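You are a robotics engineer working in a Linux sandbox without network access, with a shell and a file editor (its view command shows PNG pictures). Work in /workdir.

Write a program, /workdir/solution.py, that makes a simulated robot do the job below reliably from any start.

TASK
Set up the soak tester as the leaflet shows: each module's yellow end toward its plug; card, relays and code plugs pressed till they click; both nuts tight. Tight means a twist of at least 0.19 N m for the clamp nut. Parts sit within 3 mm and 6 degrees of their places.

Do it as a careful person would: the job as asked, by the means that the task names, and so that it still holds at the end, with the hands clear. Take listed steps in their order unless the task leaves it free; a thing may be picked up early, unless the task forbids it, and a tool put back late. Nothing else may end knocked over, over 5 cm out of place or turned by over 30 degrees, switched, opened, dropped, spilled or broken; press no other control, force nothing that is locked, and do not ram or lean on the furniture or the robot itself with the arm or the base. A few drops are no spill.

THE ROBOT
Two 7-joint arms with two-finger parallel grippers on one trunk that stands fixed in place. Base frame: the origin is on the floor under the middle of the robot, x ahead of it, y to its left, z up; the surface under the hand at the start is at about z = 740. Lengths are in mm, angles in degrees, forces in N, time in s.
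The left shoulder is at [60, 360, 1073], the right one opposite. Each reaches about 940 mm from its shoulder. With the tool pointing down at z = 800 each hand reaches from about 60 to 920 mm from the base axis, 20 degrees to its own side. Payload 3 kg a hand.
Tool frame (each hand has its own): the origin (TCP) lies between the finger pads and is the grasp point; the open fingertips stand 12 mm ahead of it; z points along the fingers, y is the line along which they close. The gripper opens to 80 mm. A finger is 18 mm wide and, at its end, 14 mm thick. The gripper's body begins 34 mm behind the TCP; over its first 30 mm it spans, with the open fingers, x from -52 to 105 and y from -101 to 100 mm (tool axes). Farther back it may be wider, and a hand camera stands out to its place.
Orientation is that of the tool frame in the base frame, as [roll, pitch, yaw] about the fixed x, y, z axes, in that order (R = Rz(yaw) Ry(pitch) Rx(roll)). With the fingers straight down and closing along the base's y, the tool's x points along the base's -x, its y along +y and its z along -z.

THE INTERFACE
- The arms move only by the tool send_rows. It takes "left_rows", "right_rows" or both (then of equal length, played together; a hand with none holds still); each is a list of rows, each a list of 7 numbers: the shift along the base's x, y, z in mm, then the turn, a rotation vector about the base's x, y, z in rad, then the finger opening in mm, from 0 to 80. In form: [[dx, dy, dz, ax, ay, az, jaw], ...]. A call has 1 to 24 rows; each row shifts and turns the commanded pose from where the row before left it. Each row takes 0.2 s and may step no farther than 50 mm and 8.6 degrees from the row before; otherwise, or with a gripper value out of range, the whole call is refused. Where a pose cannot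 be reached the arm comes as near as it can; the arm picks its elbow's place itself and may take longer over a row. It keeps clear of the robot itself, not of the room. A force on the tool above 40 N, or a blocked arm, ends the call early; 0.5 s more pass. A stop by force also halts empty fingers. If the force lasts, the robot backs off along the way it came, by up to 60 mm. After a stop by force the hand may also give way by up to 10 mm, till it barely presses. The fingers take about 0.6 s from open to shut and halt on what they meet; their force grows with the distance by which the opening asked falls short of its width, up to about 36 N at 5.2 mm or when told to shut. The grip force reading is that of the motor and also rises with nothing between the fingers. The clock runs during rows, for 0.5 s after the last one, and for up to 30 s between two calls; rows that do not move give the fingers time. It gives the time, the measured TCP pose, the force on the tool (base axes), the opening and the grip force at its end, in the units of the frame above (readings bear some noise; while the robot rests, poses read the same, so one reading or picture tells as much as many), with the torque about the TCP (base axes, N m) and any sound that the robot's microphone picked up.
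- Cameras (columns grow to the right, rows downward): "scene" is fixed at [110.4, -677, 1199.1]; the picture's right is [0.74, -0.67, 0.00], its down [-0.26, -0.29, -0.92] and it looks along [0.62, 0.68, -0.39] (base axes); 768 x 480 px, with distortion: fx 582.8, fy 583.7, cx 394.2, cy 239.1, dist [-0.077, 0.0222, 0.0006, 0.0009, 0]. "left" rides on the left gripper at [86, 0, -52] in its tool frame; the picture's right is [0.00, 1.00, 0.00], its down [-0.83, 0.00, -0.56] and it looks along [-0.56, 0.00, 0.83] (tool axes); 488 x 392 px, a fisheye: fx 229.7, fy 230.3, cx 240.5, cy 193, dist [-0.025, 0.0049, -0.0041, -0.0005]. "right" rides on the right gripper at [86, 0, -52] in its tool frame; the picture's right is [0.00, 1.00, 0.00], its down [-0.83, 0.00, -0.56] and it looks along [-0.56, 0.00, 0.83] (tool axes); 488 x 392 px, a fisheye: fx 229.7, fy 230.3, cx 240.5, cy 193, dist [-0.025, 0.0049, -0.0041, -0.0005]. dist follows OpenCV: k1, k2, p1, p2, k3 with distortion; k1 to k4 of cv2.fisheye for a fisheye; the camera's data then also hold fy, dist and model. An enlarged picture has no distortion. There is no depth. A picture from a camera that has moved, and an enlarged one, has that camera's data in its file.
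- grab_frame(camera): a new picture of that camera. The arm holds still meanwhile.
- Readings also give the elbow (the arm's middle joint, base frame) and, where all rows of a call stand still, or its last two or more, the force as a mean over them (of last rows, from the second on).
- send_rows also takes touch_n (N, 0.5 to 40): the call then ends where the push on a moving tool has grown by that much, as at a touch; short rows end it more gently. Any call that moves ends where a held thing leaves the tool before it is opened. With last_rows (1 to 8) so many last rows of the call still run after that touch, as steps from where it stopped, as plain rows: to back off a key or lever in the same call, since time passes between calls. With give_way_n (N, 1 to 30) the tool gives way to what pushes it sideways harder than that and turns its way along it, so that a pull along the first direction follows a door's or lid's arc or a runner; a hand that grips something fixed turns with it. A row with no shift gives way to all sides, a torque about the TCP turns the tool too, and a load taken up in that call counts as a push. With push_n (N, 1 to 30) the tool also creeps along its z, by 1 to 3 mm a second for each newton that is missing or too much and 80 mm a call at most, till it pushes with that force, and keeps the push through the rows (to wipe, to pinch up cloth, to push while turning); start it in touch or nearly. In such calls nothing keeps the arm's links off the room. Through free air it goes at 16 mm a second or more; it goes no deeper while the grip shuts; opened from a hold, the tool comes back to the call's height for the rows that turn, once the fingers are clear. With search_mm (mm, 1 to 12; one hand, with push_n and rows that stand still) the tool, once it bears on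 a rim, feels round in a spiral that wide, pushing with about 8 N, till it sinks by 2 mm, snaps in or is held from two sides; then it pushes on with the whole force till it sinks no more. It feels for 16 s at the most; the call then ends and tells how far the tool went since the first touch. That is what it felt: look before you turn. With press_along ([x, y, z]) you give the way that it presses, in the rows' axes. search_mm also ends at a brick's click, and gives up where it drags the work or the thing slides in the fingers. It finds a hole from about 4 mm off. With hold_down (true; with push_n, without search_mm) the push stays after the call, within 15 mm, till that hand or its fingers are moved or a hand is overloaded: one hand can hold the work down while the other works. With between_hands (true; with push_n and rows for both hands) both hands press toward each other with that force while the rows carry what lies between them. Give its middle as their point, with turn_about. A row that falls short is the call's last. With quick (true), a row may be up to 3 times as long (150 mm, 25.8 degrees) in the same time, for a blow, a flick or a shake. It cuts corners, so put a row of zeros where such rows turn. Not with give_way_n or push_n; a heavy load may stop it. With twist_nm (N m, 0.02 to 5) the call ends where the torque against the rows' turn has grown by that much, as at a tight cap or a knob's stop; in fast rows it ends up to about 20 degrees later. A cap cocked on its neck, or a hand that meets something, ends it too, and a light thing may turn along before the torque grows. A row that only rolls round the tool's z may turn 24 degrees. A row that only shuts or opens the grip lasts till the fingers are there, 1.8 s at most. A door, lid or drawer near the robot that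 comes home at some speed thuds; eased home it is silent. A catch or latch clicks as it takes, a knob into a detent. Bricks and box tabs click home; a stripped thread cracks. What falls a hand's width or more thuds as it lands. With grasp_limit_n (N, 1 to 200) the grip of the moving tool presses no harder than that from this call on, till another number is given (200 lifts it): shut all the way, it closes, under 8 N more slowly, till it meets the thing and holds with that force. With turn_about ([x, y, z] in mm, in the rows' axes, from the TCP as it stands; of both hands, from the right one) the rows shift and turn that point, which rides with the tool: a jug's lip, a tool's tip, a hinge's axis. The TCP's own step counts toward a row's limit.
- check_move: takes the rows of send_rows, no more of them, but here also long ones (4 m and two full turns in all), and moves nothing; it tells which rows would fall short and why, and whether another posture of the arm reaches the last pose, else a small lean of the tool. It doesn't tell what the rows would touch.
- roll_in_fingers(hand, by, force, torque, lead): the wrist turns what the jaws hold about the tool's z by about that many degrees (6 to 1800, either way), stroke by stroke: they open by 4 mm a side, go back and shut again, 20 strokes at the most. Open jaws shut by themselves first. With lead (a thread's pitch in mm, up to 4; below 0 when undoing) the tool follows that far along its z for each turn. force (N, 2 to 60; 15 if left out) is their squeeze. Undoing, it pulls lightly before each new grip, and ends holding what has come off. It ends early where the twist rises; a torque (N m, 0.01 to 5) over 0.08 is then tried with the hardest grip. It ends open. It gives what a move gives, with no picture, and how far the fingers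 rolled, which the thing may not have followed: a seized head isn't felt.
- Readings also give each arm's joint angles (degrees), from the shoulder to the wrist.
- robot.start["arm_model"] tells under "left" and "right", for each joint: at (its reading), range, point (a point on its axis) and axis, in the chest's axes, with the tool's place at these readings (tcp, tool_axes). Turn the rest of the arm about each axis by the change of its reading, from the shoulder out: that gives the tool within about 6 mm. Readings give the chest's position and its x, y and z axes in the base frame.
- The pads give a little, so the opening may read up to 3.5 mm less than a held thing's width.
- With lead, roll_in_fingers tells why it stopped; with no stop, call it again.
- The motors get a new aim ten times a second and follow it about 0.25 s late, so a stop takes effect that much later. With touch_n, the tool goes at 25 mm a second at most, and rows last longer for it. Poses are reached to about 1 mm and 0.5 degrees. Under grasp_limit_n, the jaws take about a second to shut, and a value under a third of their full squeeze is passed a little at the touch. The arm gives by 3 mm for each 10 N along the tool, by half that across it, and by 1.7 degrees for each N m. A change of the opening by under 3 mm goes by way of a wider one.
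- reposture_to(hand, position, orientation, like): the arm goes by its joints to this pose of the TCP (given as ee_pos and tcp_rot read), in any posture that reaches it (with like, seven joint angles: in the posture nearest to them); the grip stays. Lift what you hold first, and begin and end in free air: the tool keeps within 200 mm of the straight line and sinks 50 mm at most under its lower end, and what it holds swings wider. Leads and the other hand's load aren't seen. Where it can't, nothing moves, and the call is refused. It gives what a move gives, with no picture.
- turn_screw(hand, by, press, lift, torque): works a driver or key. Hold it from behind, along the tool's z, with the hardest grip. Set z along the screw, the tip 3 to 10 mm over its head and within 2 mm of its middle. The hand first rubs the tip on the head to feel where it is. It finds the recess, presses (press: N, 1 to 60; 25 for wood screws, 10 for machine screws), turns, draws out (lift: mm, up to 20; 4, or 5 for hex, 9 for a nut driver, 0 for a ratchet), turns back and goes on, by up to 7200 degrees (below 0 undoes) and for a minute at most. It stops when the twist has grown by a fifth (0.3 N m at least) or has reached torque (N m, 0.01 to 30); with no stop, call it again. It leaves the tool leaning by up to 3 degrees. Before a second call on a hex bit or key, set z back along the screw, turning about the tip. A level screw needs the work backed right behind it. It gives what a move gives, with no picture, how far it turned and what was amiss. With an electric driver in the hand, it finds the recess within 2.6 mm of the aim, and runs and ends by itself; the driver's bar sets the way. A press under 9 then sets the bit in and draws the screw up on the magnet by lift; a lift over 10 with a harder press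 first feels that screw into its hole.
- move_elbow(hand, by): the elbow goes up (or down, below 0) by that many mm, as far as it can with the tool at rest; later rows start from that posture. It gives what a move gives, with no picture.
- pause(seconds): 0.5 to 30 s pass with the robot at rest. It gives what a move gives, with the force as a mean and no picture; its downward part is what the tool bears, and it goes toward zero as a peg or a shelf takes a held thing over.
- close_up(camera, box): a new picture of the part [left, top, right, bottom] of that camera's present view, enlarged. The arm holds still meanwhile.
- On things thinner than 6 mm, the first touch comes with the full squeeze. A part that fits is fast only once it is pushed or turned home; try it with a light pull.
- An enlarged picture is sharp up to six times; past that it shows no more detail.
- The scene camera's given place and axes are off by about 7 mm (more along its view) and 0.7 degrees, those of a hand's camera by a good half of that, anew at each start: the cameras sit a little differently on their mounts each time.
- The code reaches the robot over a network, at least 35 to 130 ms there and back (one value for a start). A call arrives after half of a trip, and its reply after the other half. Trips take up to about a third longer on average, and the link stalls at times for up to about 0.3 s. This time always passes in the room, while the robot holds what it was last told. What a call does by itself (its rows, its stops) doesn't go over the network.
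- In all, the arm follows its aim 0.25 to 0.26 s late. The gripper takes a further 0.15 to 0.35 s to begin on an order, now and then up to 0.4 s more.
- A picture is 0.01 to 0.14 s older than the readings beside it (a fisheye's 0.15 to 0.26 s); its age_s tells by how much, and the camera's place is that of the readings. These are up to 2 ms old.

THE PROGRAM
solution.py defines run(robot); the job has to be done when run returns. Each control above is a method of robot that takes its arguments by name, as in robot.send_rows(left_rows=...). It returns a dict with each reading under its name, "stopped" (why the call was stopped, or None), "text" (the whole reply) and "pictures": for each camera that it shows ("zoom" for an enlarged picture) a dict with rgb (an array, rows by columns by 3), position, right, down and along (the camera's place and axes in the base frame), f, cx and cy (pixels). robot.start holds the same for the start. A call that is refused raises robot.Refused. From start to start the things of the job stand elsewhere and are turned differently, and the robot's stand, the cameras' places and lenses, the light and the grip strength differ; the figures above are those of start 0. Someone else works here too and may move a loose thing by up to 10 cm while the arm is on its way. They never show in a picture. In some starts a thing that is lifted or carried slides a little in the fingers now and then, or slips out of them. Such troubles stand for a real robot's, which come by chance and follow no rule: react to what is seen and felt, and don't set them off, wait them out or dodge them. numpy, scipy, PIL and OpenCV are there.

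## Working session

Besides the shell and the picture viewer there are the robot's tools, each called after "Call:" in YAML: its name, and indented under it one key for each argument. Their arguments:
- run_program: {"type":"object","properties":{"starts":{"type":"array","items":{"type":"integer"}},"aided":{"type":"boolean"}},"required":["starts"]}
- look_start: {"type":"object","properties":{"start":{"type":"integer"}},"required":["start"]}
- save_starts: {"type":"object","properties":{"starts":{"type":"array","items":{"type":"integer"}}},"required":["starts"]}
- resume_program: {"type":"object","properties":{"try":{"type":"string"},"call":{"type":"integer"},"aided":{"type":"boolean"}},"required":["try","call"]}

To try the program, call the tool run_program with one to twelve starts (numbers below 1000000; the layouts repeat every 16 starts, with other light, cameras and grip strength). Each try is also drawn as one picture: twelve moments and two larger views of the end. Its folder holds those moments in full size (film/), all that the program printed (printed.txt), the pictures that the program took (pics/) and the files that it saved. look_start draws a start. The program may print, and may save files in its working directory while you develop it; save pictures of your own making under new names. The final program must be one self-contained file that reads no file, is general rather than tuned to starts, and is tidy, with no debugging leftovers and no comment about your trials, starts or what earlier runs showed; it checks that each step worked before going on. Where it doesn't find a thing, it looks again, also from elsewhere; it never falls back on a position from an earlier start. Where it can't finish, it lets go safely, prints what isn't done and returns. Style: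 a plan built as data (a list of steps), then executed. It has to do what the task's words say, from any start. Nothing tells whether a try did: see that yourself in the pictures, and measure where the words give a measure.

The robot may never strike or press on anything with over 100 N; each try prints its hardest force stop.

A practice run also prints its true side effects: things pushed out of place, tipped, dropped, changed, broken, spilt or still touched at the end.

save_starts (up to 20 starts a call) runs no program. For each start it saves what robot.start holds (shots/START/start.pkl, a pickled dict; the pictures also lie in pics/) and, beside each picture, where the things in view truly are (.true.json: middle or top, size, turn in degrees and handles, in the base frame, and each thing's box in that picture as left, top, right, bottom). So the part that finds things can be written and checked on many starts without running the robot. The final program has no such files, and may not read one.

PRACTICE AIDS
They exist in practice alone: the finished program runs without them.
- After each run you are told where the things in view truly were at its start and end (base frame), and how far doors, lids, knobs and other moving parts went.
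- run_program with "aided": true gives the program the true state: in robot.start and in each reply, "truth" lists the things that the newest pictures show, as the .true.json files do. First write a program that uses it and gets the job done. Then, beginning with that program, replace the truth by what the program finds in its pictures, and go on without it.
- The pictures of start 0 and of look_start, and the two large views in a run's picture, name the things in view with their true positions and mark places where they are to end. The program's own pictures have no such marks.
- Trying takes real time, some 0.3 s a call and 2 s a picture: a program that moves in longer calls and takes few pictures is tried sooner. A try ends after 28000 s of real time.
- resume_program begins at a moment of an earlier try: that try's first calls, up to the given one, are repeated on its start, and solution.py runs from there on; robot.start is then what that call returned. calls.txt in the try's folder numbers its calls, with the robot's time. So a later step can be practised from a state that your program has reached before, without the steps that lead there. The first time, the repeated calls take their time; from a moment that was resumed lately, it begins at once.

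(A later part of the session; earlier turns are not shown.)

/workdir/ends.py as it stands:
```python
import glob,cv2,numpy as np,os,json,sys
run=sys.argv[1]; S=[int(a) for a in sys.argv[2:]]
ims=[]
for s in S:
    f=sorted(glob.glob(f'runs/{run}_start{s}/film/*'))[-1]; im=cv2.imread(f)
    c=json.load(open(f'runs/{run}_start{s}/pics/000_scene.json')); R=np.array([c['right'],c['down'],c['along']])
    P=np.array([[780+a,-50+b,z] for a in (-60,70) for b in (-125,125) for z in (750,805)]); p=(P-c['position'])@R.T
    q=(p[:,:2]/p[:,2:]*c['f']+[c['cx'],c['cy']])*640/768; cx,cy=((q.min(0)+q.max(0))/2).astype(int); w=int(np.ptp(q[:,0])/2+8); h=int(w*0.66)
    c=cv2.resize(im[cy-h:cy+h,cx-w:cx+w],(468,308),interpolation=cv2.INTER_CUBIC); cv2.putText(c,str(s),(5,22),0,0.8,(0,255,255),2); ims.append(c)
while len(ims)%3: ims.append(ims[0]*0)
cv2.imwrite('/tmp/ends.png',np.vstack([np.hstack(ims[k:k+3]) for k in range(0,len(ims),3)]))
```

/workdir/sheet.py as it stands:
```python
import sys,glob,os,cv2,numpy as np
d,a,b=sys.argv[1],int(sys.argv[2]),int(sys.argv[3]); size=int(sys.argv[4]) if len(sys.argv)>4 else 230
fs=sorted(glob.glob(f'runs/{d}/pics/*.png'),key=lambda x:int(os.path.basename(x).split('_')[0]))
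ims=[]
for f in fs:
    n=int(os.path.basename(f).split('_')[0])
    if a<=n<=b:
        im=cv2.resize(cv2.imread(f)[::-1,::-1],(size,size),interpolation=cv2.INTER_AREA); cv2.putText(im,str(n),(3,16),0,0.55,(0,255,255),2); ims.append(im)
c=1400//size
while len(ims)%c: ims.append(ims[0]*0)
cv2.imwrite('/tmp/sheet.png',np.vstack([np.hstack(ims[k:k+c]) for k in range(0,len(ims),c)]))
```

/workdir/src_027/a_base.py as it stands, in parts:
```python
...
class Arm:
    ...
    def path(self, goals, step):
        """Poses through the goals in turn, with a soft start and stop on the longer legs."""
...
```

Call:
run_program:
  starts: [84,85,86,87,88,89,90,91,92,93,94,95]

```text
start 84: the program ran to its end; ended at 1587 s after 679 calls; force stops 0; side effects: none; picture: runs/027_start84/film.png
truly, at the start (base frame, mm): test socket middle [641.0, 74.0, 745.0], turned -114.0 degrees; test socket middle [712.0, 169.0, 745.0], turned -62.0 degrees; test socket middle [790.0, 162.0, 745.0], turned -122.0 degrees; test socket middle [785.0, 226.0, 745.0], turned -99.0 degrees; reference module middle [664.0, 245.0, 744.0], turned -99.0 degrees; reference module middle [719.0, 319.0, 744.0], turned -76.0 degrees; reference module middle [714.0, 250.0, 744.0], turned -107.0 degrees; reference module middle [787.0, 328.0, 744.0], turned -119.0 degrees; clamp bar middle [868.0, 230.0, 757.0], turned -94.0 degrees; logger card middle [918.0, -387.0, 769.0], turned -54.0 degrees; relay middle [688.0, -146.0, 750.0], turned -96.0 degrees; relay middle [662.0, -246.0, 750.0], turned -120.0 degrees; relay middle [743.0, -250.0, 750.0], turned -104.0 degrees; relay middle [676.0, -408.0, 750.0], turned -92.0 degrees; code plug middle [711.0, -343.0, 748.0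], turned -97.0 degrees; code plug middle [644.0, -176.0, 748.0], turned -109.0 degrees
truly, at the end (base frame, mm): test socket middle [780.0, -27.0, 759.0], turned -90.0 degrees; test socket middle [780.0, -74.0, 759.0], turned -90.0 degrees; test socket middle [780.0, -122.0, 759.0], turned -90.0 degrees; test socket middle [780.0, 22.0, 759.0], turned -90.0 degrees; reference module middle [780.0, -74.0, 766.0], turned -90.0 degrees; reference module middle [779.0, -122.0, 766.0], turned -90.0 degrees; reference module middle [780.0, 22.0, 766.0], turned -90.0 degrees; reference module middle [780.0, -27.0, 766.0], turned -90.0 degrees; clamp bar middle [788.0, -50.0, 771.0], turned -90.0 degrees; logger card middle [846.0, -50.0, 779.0], turned -90.0 degrees; relay middle [820.0, 22.0, 764.0], turned -90.0 degrees; relay middle [820.0, -26.0, 764.0], turned 90.0 degrees; relay middle [820.0, -74.0, 764.0], turned -90.0 degrees; relay middle [820.0, -122.0, 764.0], turned -90.0 degrees; code plug middle [738.0, 22.0, 763.0], turned -90.0 degrees; code plug middle [738.0, -26.0, 763.0], turned -90.0 degrees
clamp bar: the clamp bar is not where it was
the soak tester is set up

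start 85: the program ran to its end; ended at 1794 s after 770 calls; force stops 0; side effects: none; picture: runs/027_start85/film.png
truly, at the start (base frame, mm): test socket middle [640.0, 154.0, 745.0], turned -80.0 degrees; test socket middle [707.0, 229.0, 745.0], turned -84.0 degrees; test socket middle [723.0, 121.0, 745.0], turned -83.0 degrees; test socket middle [810.0, 177.0, 745.0], turned -46.0 degrees; reference module middle [831.0, 272.0, 744.0], turned -89.0 degrees; reference module middle [766.0, 241.0, 744.0], turned -103.0 degrees; reference module middle [751.0, 289.0, 744.0], turned -104.0 degrees; reference module middle [758.0, 335.0, 744.0], turned -73.0 degrees; clamp bar middle [887.0, 232.0, 757.0], turned -92.0 degrees; logger card middle [894.0, -357.0, 769.0], turned -98.0 degrees; relay middle [775.0, -212.0, 750.0], turned -92.0 degrees; relay middle [820.0, -294.0, 750.0], turned -82.0 degrees; relay middle [661.0, -311.0, 750.0], turned -70.0 degrees; relay middle [656.0, -354.0, 750.0], turned -68.0 degrees; code plug middle [593.0, -269.0, 748.0], turned -133.0 degrees; code plug middle [615.0, -134.0, 748.0], turned -85.0 degrees
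truly, at the end (base frame, mm): test socket middle [780.0, -26.0, 759.0], turned -90.0 degrees; test socket middle [780.0, 21.0, 759.0], turned -90.0 degrees; test socket middle [780.0, -75.0, 759.0], turned -90.0 degrees; test socket middle [780.0, -122.0, 759.0], turned -90.0 degrees; reference module middle [780.0, -27.0, 766.0], turned -90.0 degrees; reference module middle [779.0, -74.0, 766.0], turned -90.0 degrees; reference module middle [780.0, -122.0, 766.0], turned -90.0 degrees; reference module middle [779.0, 21.0, 766.0], turned -90.0 degrees; clamp bar middle [788.0, -50.0, 771.0], turned -90.0 degrees; logger card middle [846.0, -50.0, 779.0], turned -90.0 degrees; relay middle [820.0, -122.0, 764.0], turned -90.0 degrees; relay middle [820.0, -26.0, 764.0], turned -90.0 degrees; relay middle [820.0, -74.0, 764.0], turned 90.0 degrees; relay middle [820.0, 22.0, 764.0], turned 90.0 degrees; code plug middle [738.0, 22.0, 763.0], turned -90.0 degrees; code plug middle [738.0, -26.0, 763.0], turned -90.0 degrees
socket 1: the socket is not where it was
socket 4: the left arm was stopped: stopped in row 9 (left hand): the held thing left the tool; the commanded pose is no
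the soak tester is set up

start 86: the program ran to its end; ended at 1592 s after 698 calls; force stops 0; side effects: none; picture: runs/027_start86/film.png
truly, at the start (base frame, mm): test socket middle [612.0, 106.0, 745.0], turned -71.0 degrees; test socket middle [679.0, 198.0, 745.0], turned -116.0 degrees; test socket middle [777.0, 115.0, 745.0], turned -117.0 degrees; test socket middle [753.0, 226.0, 745.0], turned -92.0 degrees; reference module middle [620.0, 195.0, 744.0], turned -122.0 degrees; reference module middle [729.0, 355.0, 744.0], turned -48.0 degrees; reference module middle [786.0, 300.0, 744.0], turned -90.0 degrees; reference module middle [801.0, 384.0, 744.0], turned -89.0 degrees; clamp bar middle [857.0, 255.0, 757.0], turned -86.0 degrees; logger card middle [890.0, -380.0, 769.0], turned -117.0 degrees; relay middle [776.0, -205.0, 750.0], turned -88.0 degrees; relay middle [739.0, -280.0, 750.0], turned -90.0 degrees; relay middle [808.0, -363.0, 750.0], turned -62.0 degrees; relay middle [831.0, -458.0, 750.0], turned -106.0 degrees; code plug middle [708.0, -365.0, 748.0], turned -71.0 degrees; code plug middle [629.0, -144.0, 748.0], turned -84.0 degrees
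truly, at the end (base frame, mm): test socket middle [780.0, -75.0, 759.0], turned -90.0 degrees; test socket middle [780.0, -26.0, 759.0], turned -90.0 degrees; test socket middle [780.0, -122.0, 759.0], turned 90.0 degrees; test socket middle [780.0, 22.0, 759.0], turned -90.0 degrees; reference module middle [780.0, -26.0, 766.0], turned -90.0 degrees; reference module middle [779.0, -75.0, 766.0], turned -89.0 degrees; reference module middle [779.0, -122.0, 766.0], turned -90.0 degrees; reference module middle [780.0, 21.0, 766.0], turned -90.0 degrees; clamp bar middle [788.0, -51.0, 771.0], turned -90.0 degrees; logger card middle [846.0, -50.0, 779.0], turned -90.0 degrees; relay middle [820.0, -122.0, 765.0], turned -90.0 degrees; relay middle [820.0, -74.0, 764.0], turned -90.0 degrees; relay middle [820.0, 22.0, 764.0], turned -90.0 degrees; relay middle [820.0, -26.0, 764.0], turned -90.0 degrees; code plug middle [738.0, 22.0, 763.0], turned -90.0 degrees; code plug middle [738.0, -26.0, 763.0], turned -90.0 degrees
right nut: the nut is not where it was
the soak tester is set up

start 87: the program ran to its end; ended at 1851 s after 807 calls; force stops 0; side effects: none; picture: runs/027_start87/film.png
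truly, at the start (base frame, mm): test socket middle [633.0, 71.0, 745.0], turned -58.0 degrees; test socket middle [670.0, 237.0, 745.0], turned -65.0 degrees; test socket middle [796.0, 141.0, 745.0], turned -127.0 degrees; test socket middle [700.0, 171.0, 745.0], turned -60.0 degrees; reference module middle [800.0, 195.0, 744.0], turned -94.0 degrees; reference module middle [651.0, 366.0, 744.0], turned -97.0 degrees; reference module middle [692.0, 290.0, 744.0], turned -82.0 degrees; reference module middle [777.0, 242.0, 744.0], turned -63.0 degrees; clamp bar middle [884.0, 196.0, 757.0], turned -87.0 degrees; logger card middle [849.0, -415.0, 769.0], turned -59.0 degrees; relay middle [885.0, -184.0, 750.0], turned -95.0 degrees; relay middle [789.0, -258.0, 750.0], turned -80.0 degrees; relay middle [839.0, -292.0, 750.0], turned -118.0 degrees; relay middle [742.0, -409.0, 750.0], turned -92.0 degrees; code plug middle [620.0, -364.0, 748.0], turned -133.0 degrees; code plug middle [611.0, -212.0, 748.0], turned -94.0 degrees
truly, at the end (base frame, mm): test socket middle [780.0, -26.0, 759.0], turned -90.0 degrees; test socket middle [780.0, -75.0, 759.0], turned -90.0 degrees; test socket middle [780.0, -123.0, 759.0], turned -90.0 degrees; test socket middle [780.0, 22.0, 759.0], turned -90.0 degrees; reference module middle [779.0, 23.0, 766.0], turned -90.0 degrees; reference module middle [780.0, -123.0, 766.0], turned -90.0 degrees; reference module middle [780.0, -74.0, 766.0], turned -90.0 degrees; reference module middle [779.0, -26.0, 766.0], turned -90.0 degrees; clamp bar middle [788.0, -51.0, 771.0], turned -90.0 degrees; logger card middle [846.0, -50.0, 779.0], turned -90.0 degrees; relay middle [820.0, -122.0, 765.0], turned -91.0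 degrees; relay middle [820.0, -74.0, 765.0], turned -90.0 degrees; relay middle [820.0, 22.0, 764.0], turned -90.0 degrees; relay middle [820.0, -26.0, 764.0], turned 89.0 degrees; code plug middle [738.0, 22.0, 763.0], turned 90.0 degrees; code plug middle [738.0, -26.0, 763.0], turned -90.0 degrees
module 4: the right arm was stopped: stopped in row 13 (right hand): the held thing left the tool; the commanded pose is
yellow plug: the right arm was stopped: stopped in row 7 (right hand): the held thing left the tool; the commanded pose is 
right nut: the nut does not meet its stud
the soak tester is set up

start 88: the program ran to its end; ended at 1718 s after 761 calls; force stops 0; side effects: none; picture: runs/027_start88/film.png
truly, at the start (base frame, mm): test socket middle [628.0, 89.0, 745.0], turned -84.0 degrees; test socket middle [688.0, 206.0, 745.0], turned -76.0 degrees; test socket middle [783.0, 136.0, 745.0], turned -109.0 degrees; test socket middle [779.0, 191.0, 745.0], turned -93.0 degrees; reference module middle [623.0, 265.0, 744.0], turned -74.0 degrees; reference module middle [732.0, 345.0, 744.0], turned -117.0 degrees; reference module middle [784.0, 246.0, 744.0], turned -100.0 degrees; reference module middle [705.0, 285.0, 744.0], turned -90.0 degrees; clamp bar middle [874.0, 197.0, 757.0], turned -82.0 degrees; logger card middle [891.0, -383.0, 769.0], turned -58.0 degrees; relay middle [641.0, -149.0, 750.0], turned -51.0 degrees; relay middle [772.0, -259.0, 750.0], turned -73.0 degrees; relay middle [661.0, -239.0, 750.0], turned -95.0 degrees; relay middle [767.0, -388.0, 750.0], turned -112.0 degrees; code plug middle [675.0, -371.0, 748.0], turned -78.0 degrees; code plug middle [650.0, -204.0, 748.0], turned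 -101.0 degrees
truly, at the end (base frame, mm): test socket middle [780.0, 22.0, 759.0], turned -90.0 degrees; test socket middle [780.0, -123.0, 759.0], turned -90.0 degrees; test socket middle [780.0, -26.0, 759.0], turned -90.0 degrees; test socket middle [780.0, -74.0, 759.0], turned -90.0 degrees; reference module middle [781.0, -73.0, 766.0], turned -90.0 degrees; reference module middle [779.0, -26.0, 766.0], turned -89.0 degrees; reference module middle [779.0, 22.0, 766.0], turned -90.0 degrees; reference module middle [781.0, -122.0, 766.0], turned -90.0 degrees; clamp bar middle [788.0, -50.0, 771.0], turned -90.0 degrees; logger card middle [846.0, -50.0, 779.0], turned -90.0 degrees; relay middle [820.0, 22.0, 764.0], turned -90.0 degrees; relay middle [820.0, -74.0, 765.0], turned -90.0 degrees; relay middle [820.0, -122.0, 764.0], turned -90.0 degrees; relay middle [820.0, -26.0, 764.0], turned 90.0 degrees; code plug middle [738.0, 22.0, 763.0], turned -90.0 degrees; code plug middle [738.0, -26.0, 763.0], turned -90.0 degrees
module 2: the module is not where it was
module 3: the module has left the fingers
the soak tester is set up

start 89: the program ran to its end; ended at 1618 s after 659 calls; force stops 0; side effects: none; picture: runs/027_start89/film.png
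truly, at the start (base frame, mm): test socket middle [594.0, 59.0, 745.0], turned -90.0 degrees; test socket middle [613.0, 216.0, 745.0], turned -79.0 degrees; test socket middle [788.0, 134.0, 745.0], turned -63.0 degrees; test socket middle [759.0, 200.0, 745.0], turned -64.0 degrees; reference module middle [654.0, 282.0, 744.0], turned -96.0 degrees; reference module middle [691.0, 356.0, 744.0], turned -58.0 degrees; reference module middle [818.0, 276.0, 744.0], turned -91.0 degrees; reference module middle [769.0, 359.0, 744.0], turned -101.0 degrees; clamp bar middle [898.0, 253.0, 757.0], turned -105.0 degrees; logger card middle [858.0, -383.0, 769.0], turned -92.0 degrees; relay middle [889.0, -230.0, 750.0], turned -85.0 degrees; relay middle [792.0, -297.0, 750.0], turned -55.0 degrees; relay middle [656.0, -371.0, 750.0], turned -114.0 degrees; relay middle [898.0, -291.0, 750.0], turned -73.0 degrees; code plug middle [646.0, -276.0, 748.0], turned -116.0 degrees; code plug middle [601.0, -210.0, 748.0], turned -67.0 degrees
truly, at the end (base frame, mm): test socket middle [780.0, -26.0, 759.0], turned -90.0 degrees; test socket middle [780.0, -74.0, 759.0], turned -90.0 degrees; test socket middle [780.0, -123.0, 759.0], turned -90.0 degrees; test socket middle [780.0, 22.0, 759.0], turned -90.0 degrees; reference module middle [780.0, -74.0, 766.0], turned -90.0 degrees; reference module middle [780.0, -123.0, 766.0], turned -90.0 degrees; reference module middle [780.0, 22.0, 766.0], turned -90.0 degrees; reference module middle [780.0, -26.0, 766.0], turned -90.0 degrees; clamp bar middle [788.0, -50.0, 771.0], turned -90.0 degrees; logger card middle [846.0, -50.0, 779.0], turned -90.0 degrees; relay middle [820.0, 22.0, 764.0], turned -90.0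 degrees; relay middle [820.0, -26.0, 764.0], turned -90.0 degrees; relay middle [820.0, -74.0, 764.0], turned 90.0 degrees; relay middle [820.0, -122.0, 764.0], turned -91.0 degrees; code plug middle [738.0, 22.0, 763.0], turned -90.0 degrees; code plug middle [738.0, -26.0, 763.0], turned -90.0 degrees
the soak tester is set up

start 90: the program ran to its end; ended at 1756 s after 755 calls; force stops 0; side effects: none; picture: runs/027_start90/film.png
truly, at the start (base frame, mm): test socket middle [626.0, 106.0, 745.0], turned -67.0 degrees; test socket middle [709.0, 209.0, 745.0], turned -106.0 degrees; test socket middle [672.0, 30.0, 745.0], turned -106.0 degrees; test socket middle [783.0, 131.0, 745.0], turned -114.0 degrees; reference module middle [767.0, 242.0, 744.0], turned -85.0 degrees; reference module middle [635.0, 205.0, 744.0], turned -71.0 degrees; reference module middle [770.0, 290.0, 744.0], turned -113.0 degrees; reference module middle [817.0, 230.0, 744.0], turned -80.0 degrees; clamp bar middle [937.0, 234.0, 757.0], turned -120.0 degrees; logger card middle [875.0, -412.0, 769.0], turned -79.0 degrees; relay middle [704.0, -150.0, 750.0], turned -110.0 degrees; relay middle [809.0, -236.0, 750.0], turned -105.0 degrees; relay middle [753.0, -353.0, 750.0], turned -100.0 degrees; relay middle [782.0, -449.0, 750.0], turned -86.0 degrees; code plug middle [601.0, -264.0, 748.0], turned -106.0 degrees; code plug middle [615.0, -142.0, 748.0], turned -51.0 degrees
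truly, at the end (base frame, mm): test socket middle [780.0, -74.0, 759.0], turned -90.0 degrees; test socket middle [780.0, -122.0, 759.0], turned -90.0 degrees; test socket middle [780.0, -27.0, 759.0], turned -90.0 degrees; test socket middle [780.0, 21.0, 759.0], turned -90.0 degrees; reference module middle [780.0, -74.0, 766.0], turned -90.0 degrees; reference module middle [779.0, -27.0, 766.0], turned -90.0 degrees; reference module middle [780.0, -123.0, 766.0], turned -91.0 degrees; reference module middle [779.0, 21.0, 766.0], turned -91.0 degrees; clamp bar middle [788.0, -50.0, 771.0], turned -90.0 degrees; logger card middle [846.0, -50.0, 779.0], turned -91.0 degrees; relay middle [820.0, 21.0, 764.0], turned -90.0 degrees; relay middle [820.0, -26.0, 764.0], turned -90.0 degrees; relay middle [820.0, -122.0, 764.0], turned -90.0 degrees; relay middle [820.0, -74.0, 764.0], turned -90.0 degrees; code plug middle [738.0, 22.0, 763.0], turned -90.0 degrees; code plug middle [738.0, -26.0, 763.0], turned -90.0 degrees
module 4: the left arm was stopped: stopped in row 12 (left hand): the held thing left the tool; the commanded pose is n
right nut: the right arm was stopped: stopped in row 7 (right hand): the held thing left the tool; the commanded pose is 
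the soak tester is set up

start 91: the program ran to its end; ended at 1907 s after 836 calls; force stops 0; side effects: none; picture: runs/027_start91/film.png
truly, at the start (base frame, mm): test socket middle [681.0, 151.0, 745.0], turned -56.0 degrees; test socket middle [646.0, 219.0, 745.0], turned -66.0 degrees; test socket middle [785.0, 140.0, 745.0], turned -108.0 degrees; test socket middle [809.0, 207.0, 745.0], turned -108.0 degrees; reference module middle [736.0, 298.0, 744.0], turned -114.0 degrees; reference module middle [644.0, 345.0, 744.0], turned -68.0 degrees; reference module middle [678.0, 281.0, 744.0], turned -99.0 degrees; reference module middle [744.0, 355.0, 744.0], turned -129.0 degrees; clamp bar middle [875.0, 230.0, 757.0], turned -93.0 degrees; logger card middle [930.0, -364.0, 769.0], turned -82.0 degrees; relay middle [821.0, -234.0, 750.0], turned -77.0 degrees; relay middle [792.0, -288.0, 750.0], turned -64.0 degrees; relay middle [744.0, -288.0, 750.0], turned -95.0 degrees; relay middle [822.0, -370.0, 750.0], turned -80.0 degrees; code plug middle [752.0, -251.0, 748.0], turned -122.0 degrees; code plug middle [636.0, -123.0, 748.0], turned -46.0 degrees
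truly, at the end (base frame, mm): test socket middle [780.0, -27.0, 759.0], turned 90.0 degrees; test socket middle [780.0, -122.0, 759.0], turned -90.0 degrees; test socket middle [780.0, 22.0, 759.0], turned -90.0 degrees; test socket middle [780.0, -74.0, 759.0], turned -90.0 degrees; reference module middle [780.0, 22.0, 766.0], turned -90.0 degrees; reference module middle [780.0, -121.0, 766.0], turned -90.0 degrees; reference module middle [781.0, -73.0, 766.0], turned -90.0 degrees; reference module middle [780.0, -26.0, 766.0], turned -90.0 degrees; clamp bar middle [788.0, -51.0, 771.0], turned -90.0 degrees; logger card middle [846.0, -50.0, 779.0], turned -90.0 degrees; relay middle [820.0, -122.0, 764.0], turned 90.0 degrees; relay middle [820.0, -74.0, 764.0], turned -90.0 degrees; relay middle [820.0, 22.0, 764.0], turned 90.0 degrees; relay middle [820.0, -26.0, 764.0], turned -90.0 degrees; code plug middle [738.0, 22.0, 763.0], turned 90.0 degrees; code plug middle [738.0, -26.0, 763.0], turned -90.0 degrees
socket 4: the left arm was stopped: stopped in row 14 (left hand): the held thing left the tool; the commanded pose is n
white plug: the right arm was stopped: stopped in row 15 (right hand): the held thing left the tool; the commanded pose is
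the soak tester is set up

start 92: the program ran to its end; ended at 2053 s after 941 calls; force stops 0; side effects: none; picture: runs/027_start92/film.png
truly, at the start (base frame, mm): test socket middle [642.0, 60.0, 745.0], turned -75.0 degrees; test socket middle [622.0, 219.0, 745.0], turned -84.0 degrees; test socket middle [735.0, 120.0, 745.0], turned -126.0 degrees; test socket middle [797.0, 195.0, 745.0], turned -48.0 degrees; reference module middle [625.0, 305.0, 744.0], turned -62.0 degrees; reference module middle [717.0, 218.0, 744.0], turned -57.0 degrees; reference module middle [714.0, 265.0, 744.0], turned -70.0 degrees; reference module middle [832.0, 343.0, 744.0], turned -90.0 degrees; clamp bar middle [895.0, 166.0, 757.0], turned -82.0 degrees; logger card middle [855.0, -356.0, 769.0], turned -81.0 degrees; relay middle [697.0, -126.0, 750.0], turned -103.0 degrees; relay middle [804.0, -210.0, 750.0], turned -98.0 degrees; relay middle [754.0, -266.0, 750.0], turned -77.0 degrees; relay middle [665.0, -378.0, 750.0], turned -95.0 degrees; code plug middle [760.0, -382.0, 748.0], turned -121.0 degrees; code plug middle [652.0, -216.0, 748.0], turned -76.0 degrees
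truly, at the end (base frame, mm): test socket middle [780.0, -26.0, 759.0], turned -90.0 degrees; test socket middle [780.0, 22.0, 759.0], turned -90.0 degrees; test socket middle [780.0, -122.0, 759.0], turned -90.0 degrees; test socket middle [780.0, -74.0, 759.0], turned -90.0 degrees; reference module middle [779.0, -121.0, 766.0], turned -90.0 degrees; reference module middle [780.0, -74.0, 766.0], turned -90.0 degrees; reference module middle [780.0, 23.0, 766.0], turned -90.0 degrees; reference module middle [780.0, -26.0, 766.0], turned -90.0 degrees; clamp bar middle [787.0, -50.0, 771.0], turned -90.0 degrees; logger card middle [846.0, -50.0, 779.0], turned -90.0 degrees; relay middle [820.0, 22.0, 764.0], turned -90.0 degrees; relay middle [820.0, -122.0, 764.0], turned 90.0 degrees; relay middle [820.0, -26.0, 764.0], turned 90.0 degrees; relay middle [820.0, -74.0, 764.0], turned 90.0 degrees; code plug middle [738.0, 22.0, 763.0], turned -91.0 degrees; code plug middle [738.0, -26.0, 763.0], turned -90.0 degrees
socket 1: the right arm was stopped: stopped in row 10 (right hand): the held thing left the tool; the commanded pose is
socket 1: the right arm was stopped: stopped in row 7 (right hand): the held thing left the tool; the commanded pose is 
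module 3: the left arm was stopped: stopped in row 18 (left hand): the held thing left the tool; the commanded pose is n
relay 4: the relay is not where it was
clamp bar: the clamp bar is not where it was
clamp bar: the right arm was stopped: stopped in row 14 (right hand): the held thing left the tool; the commanded pose is
the soak tester is set up

start 93: the program ran to its end; ended at 2967 s after 1243 calls; force stops 0; side effects: none; picture: runs/027_start93/film.png
truly, at the start (base frame, mm): test socket middle [622.0, 115.0, 745.0], turned -118.0 degrees; test socket middle [669.0, 224.0, 745.0], turned -80.0 degrees; test socket middle [753.0, 128.0, 745.0], turned -66.0 degrees; test socket middle [834.0, 198.0, 745.0], turned -100.0 degrees; reference module middle [738.0, 251.0, 744.0], turned -93.0 degrees; reference module middle [647.0, 289.0, 744.0], turned -47.0 degrees; reference module middle [739.0, 196.0, 744.0], turned -81.0 degrees; reference module middle [777.0, 352.0, 744.0], turned -112.0 degrees; clamp bar middle [922.0, 267.0, 757.0], turned -84.0 degrees; logger card middle [843.0, -389.0, 769.0], turned -120.0 degrees; relay middle [642.0, -238.0, 750.0], turned -90.0 degrees; relay middle [758.0, -207.0, 750.0], turned -99.0 degrees; relay middle [670.0, -278.0, 750.0], turned -117.0 degrees; relay middle [832.0, -288.0, 750.0], turned -70.0 degrees; code plug middle [667.0, -372.0, 748.0], turned -131.0 degrees; code plug middle [805.0, -221.0, 748.0], turned -119.0 degrees
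truly, at the end (base frame, mm): test socket middle [780.0, -26.0, 759.0], turned -90.0 degrees; test socket middle [780.0, -74.0, 759.0], turned -90.0 degrees; test socket middle [780.0, -122.0, 759.0], turned -90.0 degrees; test socket middle [780.0, 22.0, 759.0], turned -90.0 degrees; reference module middle [779.0, -75.0, 766.0], turned -90.0 degrees; reference module middle [780.0, -122.0, 766.0], turned -90.0 degrees; reference module middle [780.0, -26.0, 766.0], turned -90.0 degrees; reference module middle [779.0, 21.0, 766.0], turned -90.0 degrees; clamp bar middle [788.0, -50.0, 771.0], turned -90.0 degrees; logger card middle [846.0, -50.0, 779.0], turned -90.0 degrees; relay middle [820.0, 22.0, 764.0], turned -90.0 degrees; relay middle [820.0, -122.0, 764.0], turned -90.0 degrees; relay middle [820.0, -74.0, 764.0], turned 90.0 degrees; relay middle [820.0, -26.0, 764.0], turned -90.0 degrees; code plug middle [738.0, 22.0, 763.0], turned -89.0 degrees; code plug middle [738.0, -26.0, 763.0], turned -91.0 degrees
socket 4: the socket is not where it was
clamp bar: the clamp bar is not where it was
clamp bar: the clamp bar is not where it was
clamp bar: no clamp bar is within reach
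clamp bar: the clamp bar is not where it was
clamp bar: the clamp bar does not come to stand
the soak tester is set up

start 94: the program ran to its end; ended at 1946 s after 880 calls; force stops 0; side effects: none; picture: runs/027_start94/film.png
truly, at the start (base frame, mm): test socket middle [592.0, 130.0, 745.0], turned -89.0 degrees; test socket middle [645.0, 248.0, 745.0], turned -120.0 degrees; test socket middle [753.0, 144.0, 745.0], turned -127.0 degrees; test socket middle [676.0, 135.0, 745.0], turned -45.0 degrees; reference module middle [592.0, 180.0, 744.0], turned -120.0 degrees; reference module middle [679.0, 349.0, 744.0], turned -79.0 degrees; reference module middle [741.0, 293.0, 744.0], turned -84.0 degrees; reference module middle [783.0, 243.0, 744.0], turned -71.0 degrees; clamp bar middle [880.0, 187.0, 757.0], turned -82.0 degrees; logger card middle [865.0, -366.0, 769.0], turned -79.0 degrees; relay middle [678.0, -126.0, 750.0], turned -63.0 degrees; relay middle [800.0, -322.0, 750.0], turned -121.0 degrees; relay middle [757.0, -277.0, 750.0], turned -116.0 degrees; relay middle [669.0, -444.0, 750.0], turned -71.0 degrees; code plug middle [753.0, -369.0, 748.0], turned -84.0 degrees; code plug middle [682.0, -233.0, 748.0], turned -114.0 degrees
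truly, at the end (base frame, mm): test socket middle [780.0, 22.0, 759.0], turned -90.0 degrees; test socket middle [780.0, -26.0, 759.0], turned -90.0 degrees; test socket middle [780.0, -122.0, 759.0], turned -90.0 degrees; test socket middle [780.0, -74.0, 759.0], turned -90.0 degrees; reference module middle [779.0, -26.0, 766.0], turned -90.0 degrees; reference module middle [779.0, -122.0, 766.0], turned -91.0 degrees; reference module middle [780.0, 22.0, 766.0], turned -90.0 degrees; reference module middle [781.0, -75.0, 766.0], turned -90.0 degrees; clamp bar middle [788.0, -50.0, 771.0], turned -90.0 degrees; logger card middle [846.0, -50.0, 779.0], turned -90.0 degrees; relay middle [820.0, 22.0, 764.0], turned -90.0 degrees; relay middle [820.0, -26.0, 765.0], turned -90.0 degrees; relay middle [820.0, -122.0, 765.0], turned 90.0 degrees; relay middle [820.0, -74.0, 764.0], turned 90.0 degrees; code plug middle [738.0, 22.0, 763.0], turned -90.0 degrees; code plug middle [738.0, -26.0, 763.0], turned -90.0 degrees
socket 2: the socket is not where it was
module 3: the module does not go in
blue plug: the right arm was stopped: stopped in row 6 (right hand): the force on the tool changed by as much as was aske
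the soak tester is set up

start 95: the program ran to its end; ended at 1590 s after 663 calls; force stops 0; side effects: none; picture: runs/027_start95/film.png
truly, at the start (base frame, mm): test socket middle [671.0, 133.0, 745.0], turned -76.0 degrees; test socket middle [594.0, 112.0, 745.0], turned -103.0 degrees; test socket middle [782.0, 127.0, 745.0], turned -100.0 degrees; test socket middle [757.0, 208.0, 745.0], turned -85.0 degrees; reference module middle [617.0, 295.0, 744.0], turned -100.0 degrees; reference module middle [588.0, 228.0, 744.0], turned -127.0 degrees; reference module middle [690.0, 233.0, 744.0], turned -55.0 degrees; reference module middle [730.0, 359.0, 744.0], turned -60.0 degrees; clamp bar middle [886.0, 215.0, 757.0], turned -111.0 degrees; logger card middle [930.0, -355.0, 769.0], turned -125.0 degrees; relay middle [644.0, -142.0, 750.0], turned -54.0 degrees; relay middle [655.0, -268.0, 750.0], turned -104.0 degrees; relay middle [813.0, -289.0, 750.0], turned -97.0 degrees; relay middle [813.0, -411.0, 750.0], turned -69.0 degrees; code plug middle [696.0, -345.0, 748.0], turned -126.0 degrees; code plug middle [828.0, -201.0, 748.0], turned -75.0 degrees
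truly, at the end (base frame, mm): test socket middle [780.0, -74.0, 759.0], turned -90.0 degrees; test socket middle [780.0, -26.0, 759.0], turned -90.0 degrees; test socket middle [780.0, -122.0, 759.0], turned -90.0 degrees; test socket middle [780.0, 22.0, 759.0], turned -90.0 degrees; reference module middle [780.0, -122.0, 766.0], turned -90.0 degrees; reference module middle [781.0, -26.0, 766.0], turned -90.0 degrees; reference module middle [780.0, -74.0, 766.0], turned -90.0 degrees; reference module middle [780.0, 22.0, 766.0], turned -90.0 degrees; clamp bar middle [788.0, -50.0, 771.0], turned -90.0 degrees; logger card middle [846.0, -50.0, 779.0], turned -90.0 degrees; relay middle [820.0, 22.0, 765.0], turned -90.0 degrees; relay middle [820.0, -122.0, 764.0], turned -90.0 degrees; relay middle [820.0, -74.0, 764.0], turned -90.0 degrees; relay middle [820.0, -26.0, 764.0], turned -90.0 degrees; code plug middle [738.0, 22.0, 763.0], turned -90.0 degrees; code plug middle [738.0, -26.0, 763.0], turned -90.0 degrees
the soak tester is set up
```

```bash
cd /workdir; python ends.py 027 84 85 86 87 88 89 90 91 92 93 94 95; ls runs/027_start93/pics/*.png | xargs -n1 basename | sort -n | grep -E 'left|right' | sed 's/.png//' | tr '\n' ' '
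```

```text
000_left 000_right 005_left 006_left 041_right 042_right 075_right 080_right 086_left 090_left 267_right 271_right 277_left 281_left 680_right 684_right 689_left 693_left 705_right 709_right 713_right 718_left 723_left 727_left 751_left 755_left 761_right 765_right 863_right 867_right 872_left 876_left 1059_left 1063_left 1067_left 1072_right 1076_right 1081_right 
```

View /tmp/ends.png

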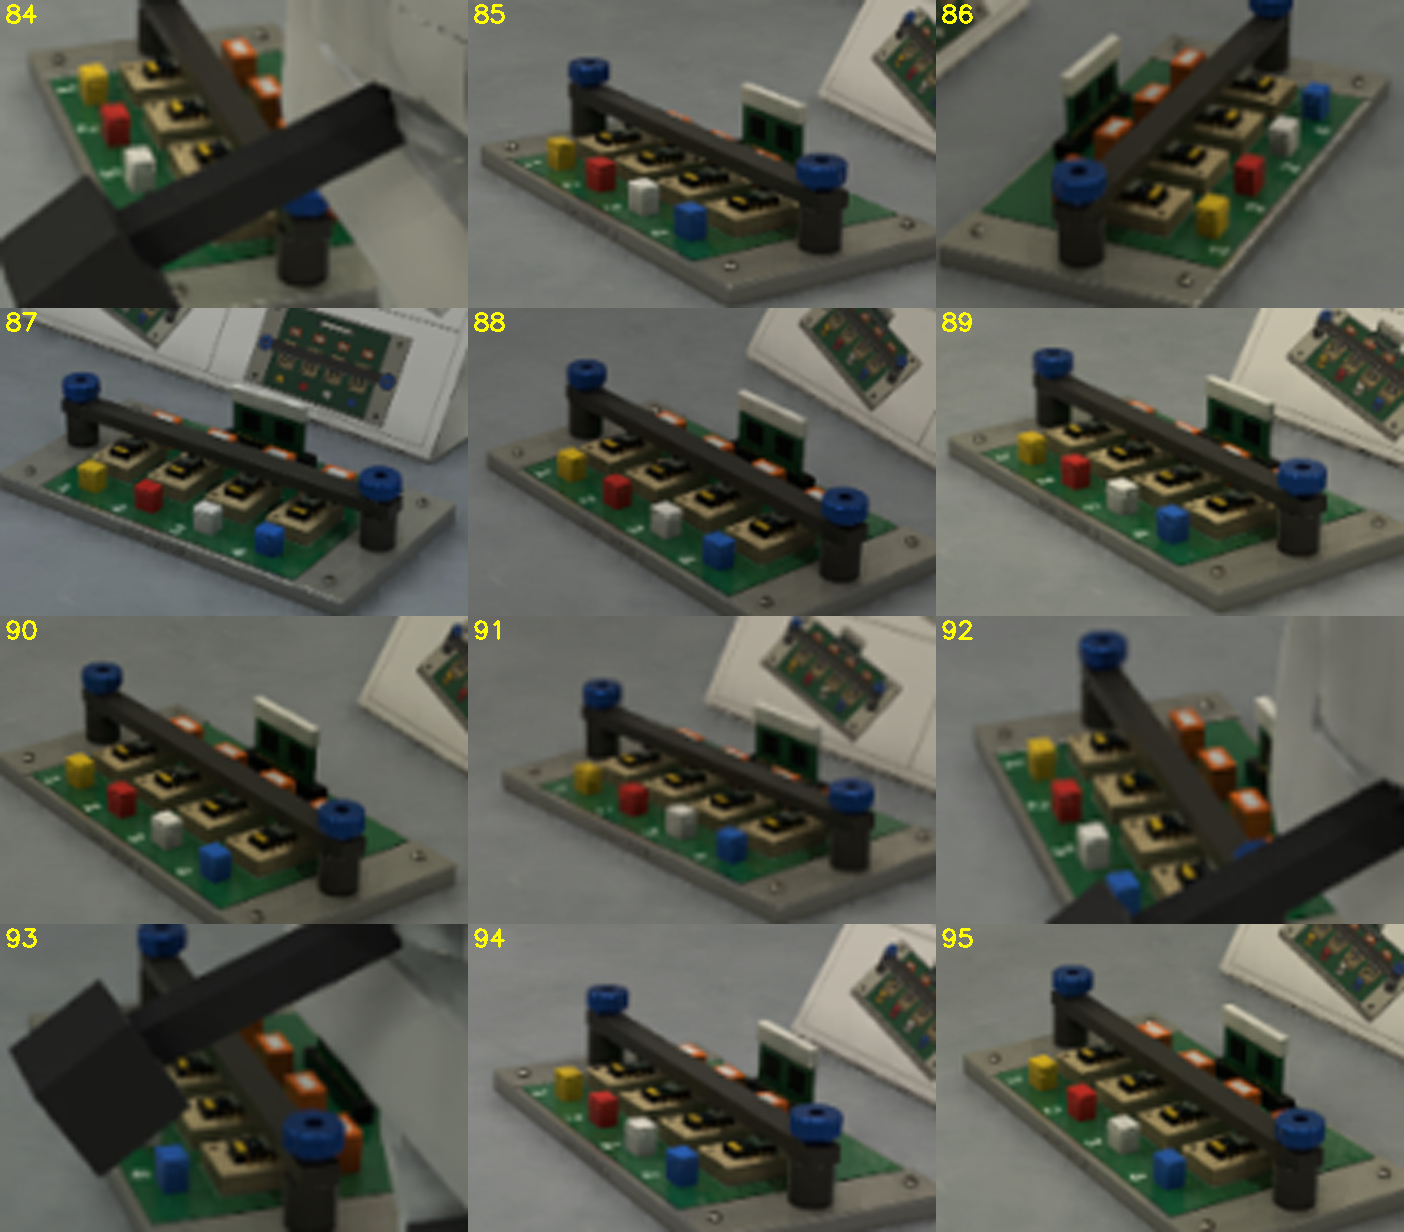

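```bash
cd /workdir; python - <<'E'
import glob,os,cv2,numpy as np
rows=[]
for s in (84,92,93):
    d=f'runs/027_start{s}'
    fs=sorted(glob.glob(d+'/pics/*.png'),key=lambda x:int(os.path.basename(x).split('_')[0]))
    calls=[l.split() for l in open(d+'/calls.txt') if l[0].isdigit()]
    seq=[c[3] for c in calls if c[3] in('close_up','grab_frame','roll_in_fingers')]
    pics=[k for k,c in enumerate(seq) if c!='roll_in_fingers']; off=len(fs)-len(pics)
    after=[off+pics.index(k) for k in pics if k and seq[k-1]=='roll_in_fingers']
    W=[k for k,f in enumerate(fs) if f.endswith('right.png')]
    last=max(W[-3:],key=lambda k:(lambda im:((im[...,1]>1.3*im[...,2].astype(float))&(im[...,1]>50)).sum())(cv2.imread(fs[k+2])))
    sel=[fs[last+2]]+[fs[k+j] for k in after[-2:] for j in (0,1)]
    row=[]
    for f in sel:
        im=cv2.resize(cv2.imread(f)[::-1,::-1],(280,280),interpolation=cv2.INTER_AREA); cv2.putText(im,f'{s}/'+os.path.basename(f).split('_')[0],(3,18),0,0.6,(0,255,255),2); row.append(im)
    rows.append(np.hstack(row))
cv2.imwrite('/tmp/a.png',np.vstack(rows))
E
python sheet.py 027_start93 670 875 140
```

```text
(no output)
```

View /tmp/a.png

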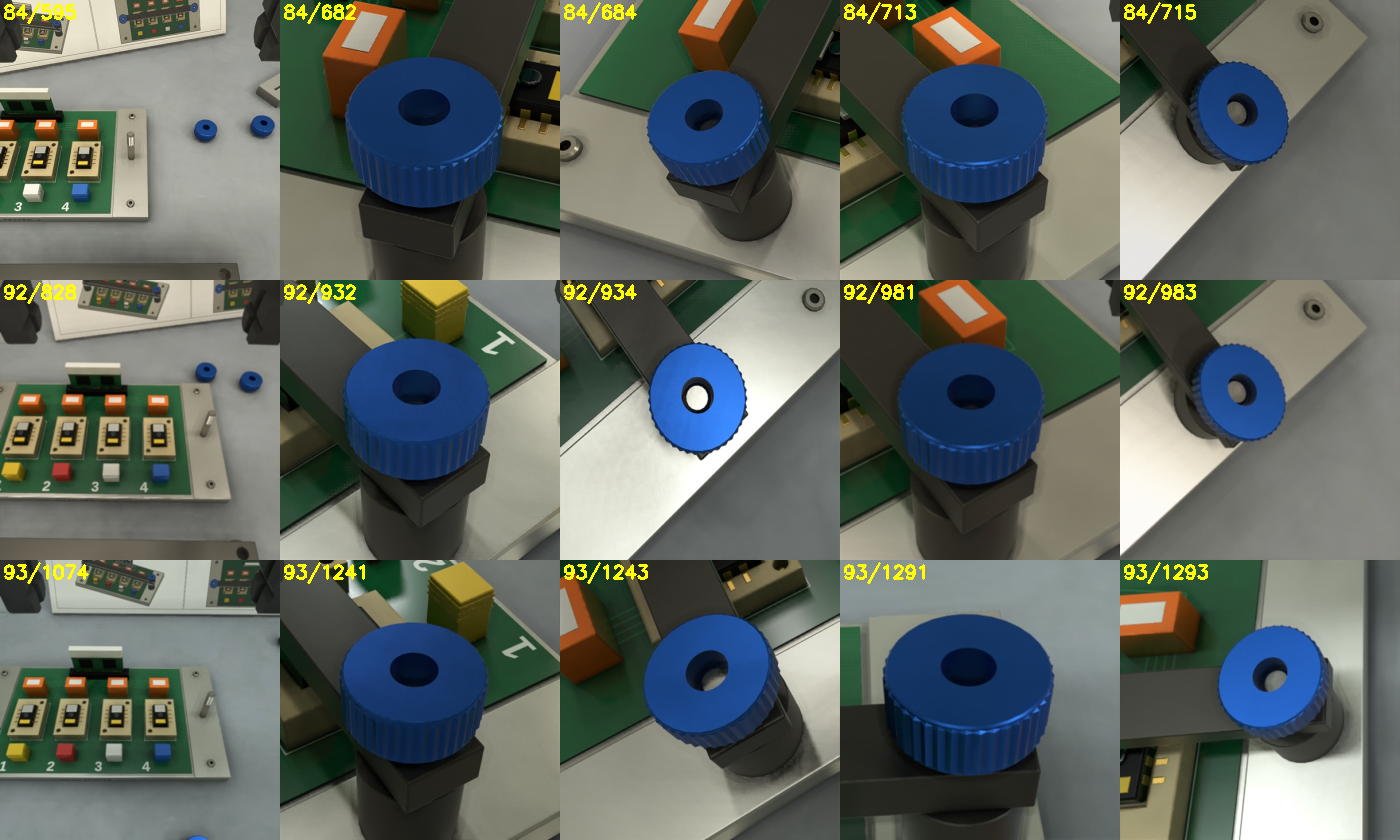

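View /tmp/sheet.png

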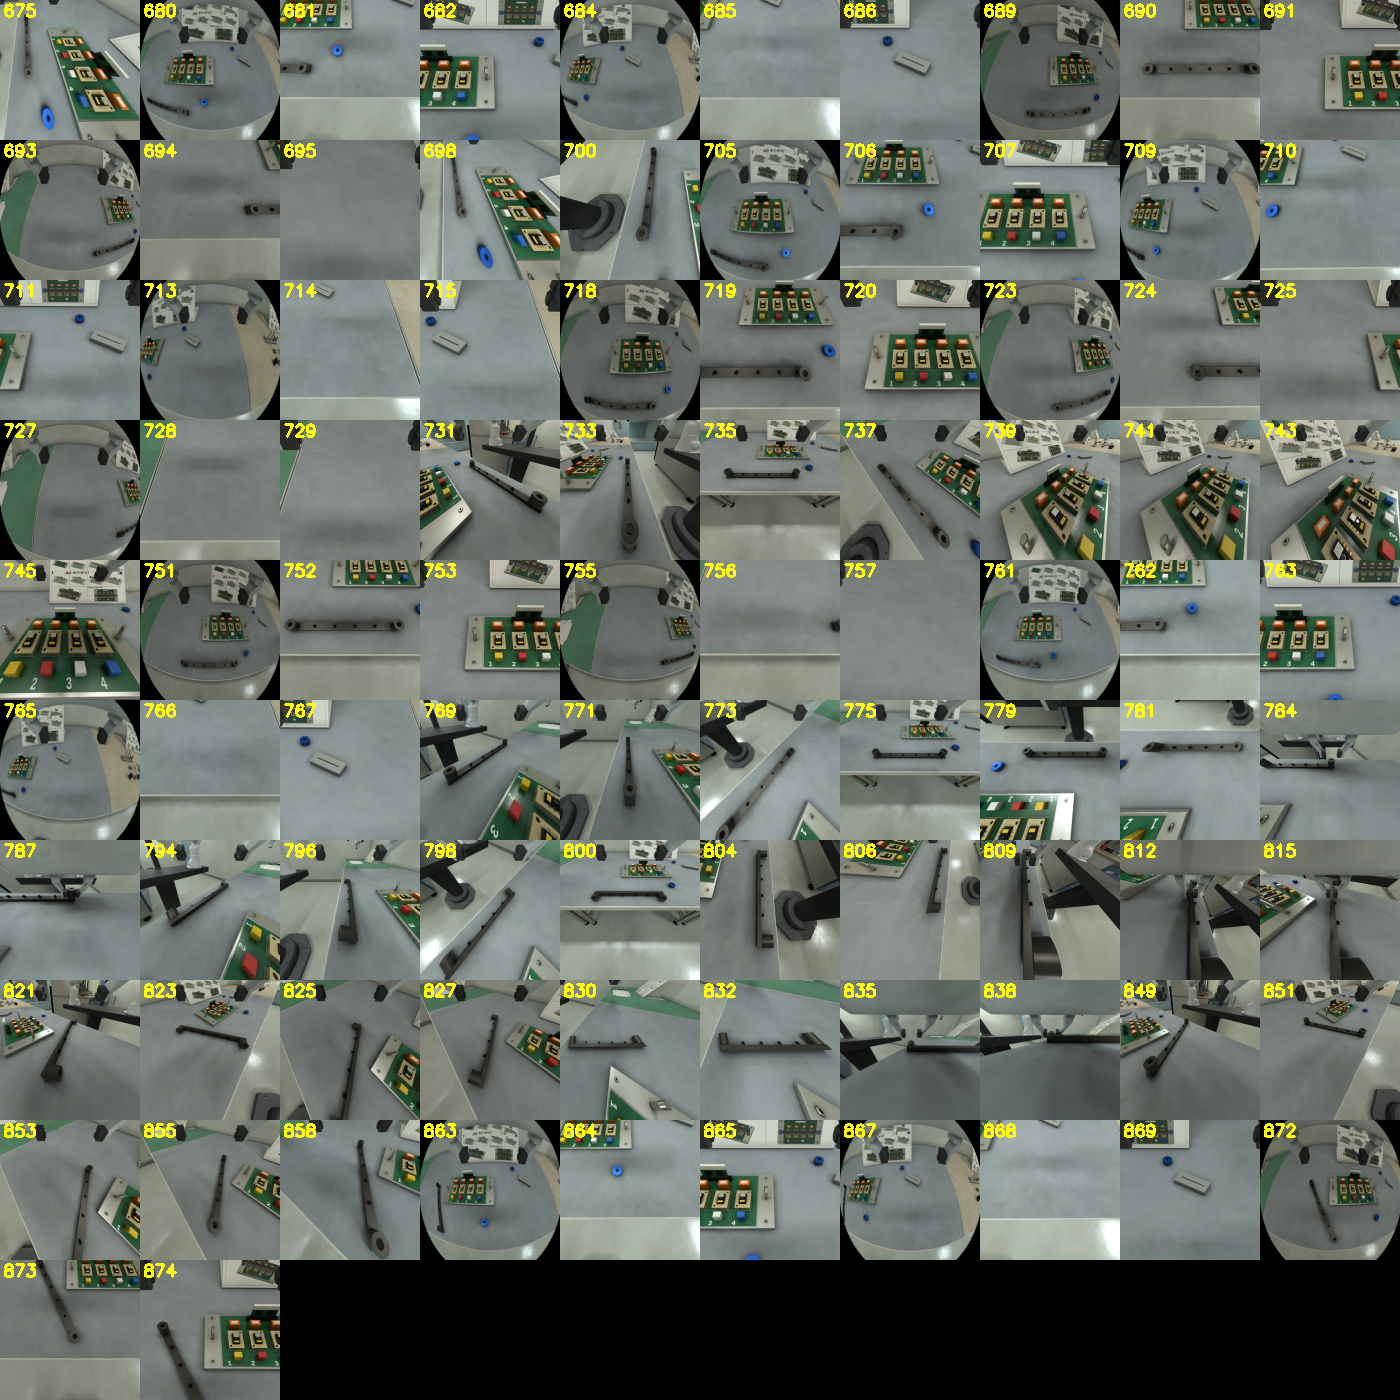

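```bash
cd /workdir; python sheet.py 027_start93 650 676 230; cp /tmp/sheet.png /tmp/s1.png; for s in 87 94; do ls runs/027_start$s/pics/*.png | xargs -n1 basename | sort -n | grep -E 'left|right' | sed 's/.png//' | tail -n +11 | tr '\n' ' '; echo; done; cmp solution.py keep/final_027.py && cmp solution.py runs/027_start95/solution.py && echo same; wc -l solution.py; grep -nE '^\s*#' solution.py | cut -c1-130
```

```text
380_right 384_right 389_left 394_left 556_right 560_right 565_left 569_left 792_right 796_right 802_left 806_left 
134_right 138_right 144_left 148_left 446_left 451_left 456_right 460_right 739_right 743_right 748_left 752_left 
same
2223 solution.py
31:# Pictures that show too little to compute with are a setback like any other.
35:# ---------------------------------------------------------------- geometry
139:# ---------------------------------------------------------------- the hand
160:# ---------------------------------------------------------------- pictures
283:# ---------------------------------------------------------------- arms
474:# ---------------------------------------------------------------- the tester and the cameras' mounts
651:# ---------------------------------------------------------------- the parts and how they look
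745:# ---------------------------------------------------------------- finding and measuring parts
926:# ---------------------------------------------------------------- parts that lie anyhow
1105:# ---------------------------------------------------------------- grips, clearance and routes
1537:# ---------------------------------------------------------------- the work
1621:    # ---- moving about
1683:    # ---- looking
1847:    # ---- choosing the way
1916:    # ---- taking and putting
2131:    # ---- the steps of the plan
```

View /tmp/s1.png

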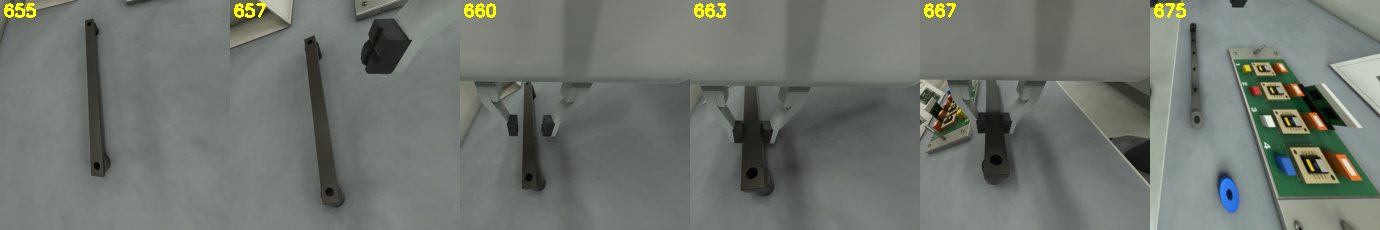

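```bash
cd /workdir; python sheet.py 027_start93 663 675 460; cp /tmp/sheet.png /tmp/s1.png; python sheet.py 027_start87 768 790 200; cp /tmp/sheet.png /tmp/s2.png; python sheet.py 027_start94 365 445 200; cp /tmp/sheet.png /tmp/s3.png;  python sheet.py 027_start94 724 741 200; cp /tmp/sheet.png /tmp/s4.png; python - <<'E'
import cv2,numpy as np
ims=[cv2.imread(f'/tmp/s{k}.png') for k in (1,2,3,4)]
cv2.imwrite('/tmp/a.png',np.vstack([np.pad(i,((0,4),(0,1400-i.shape[1]),(0,0))) for i in ims]))
E
```

```text
(no output)
```

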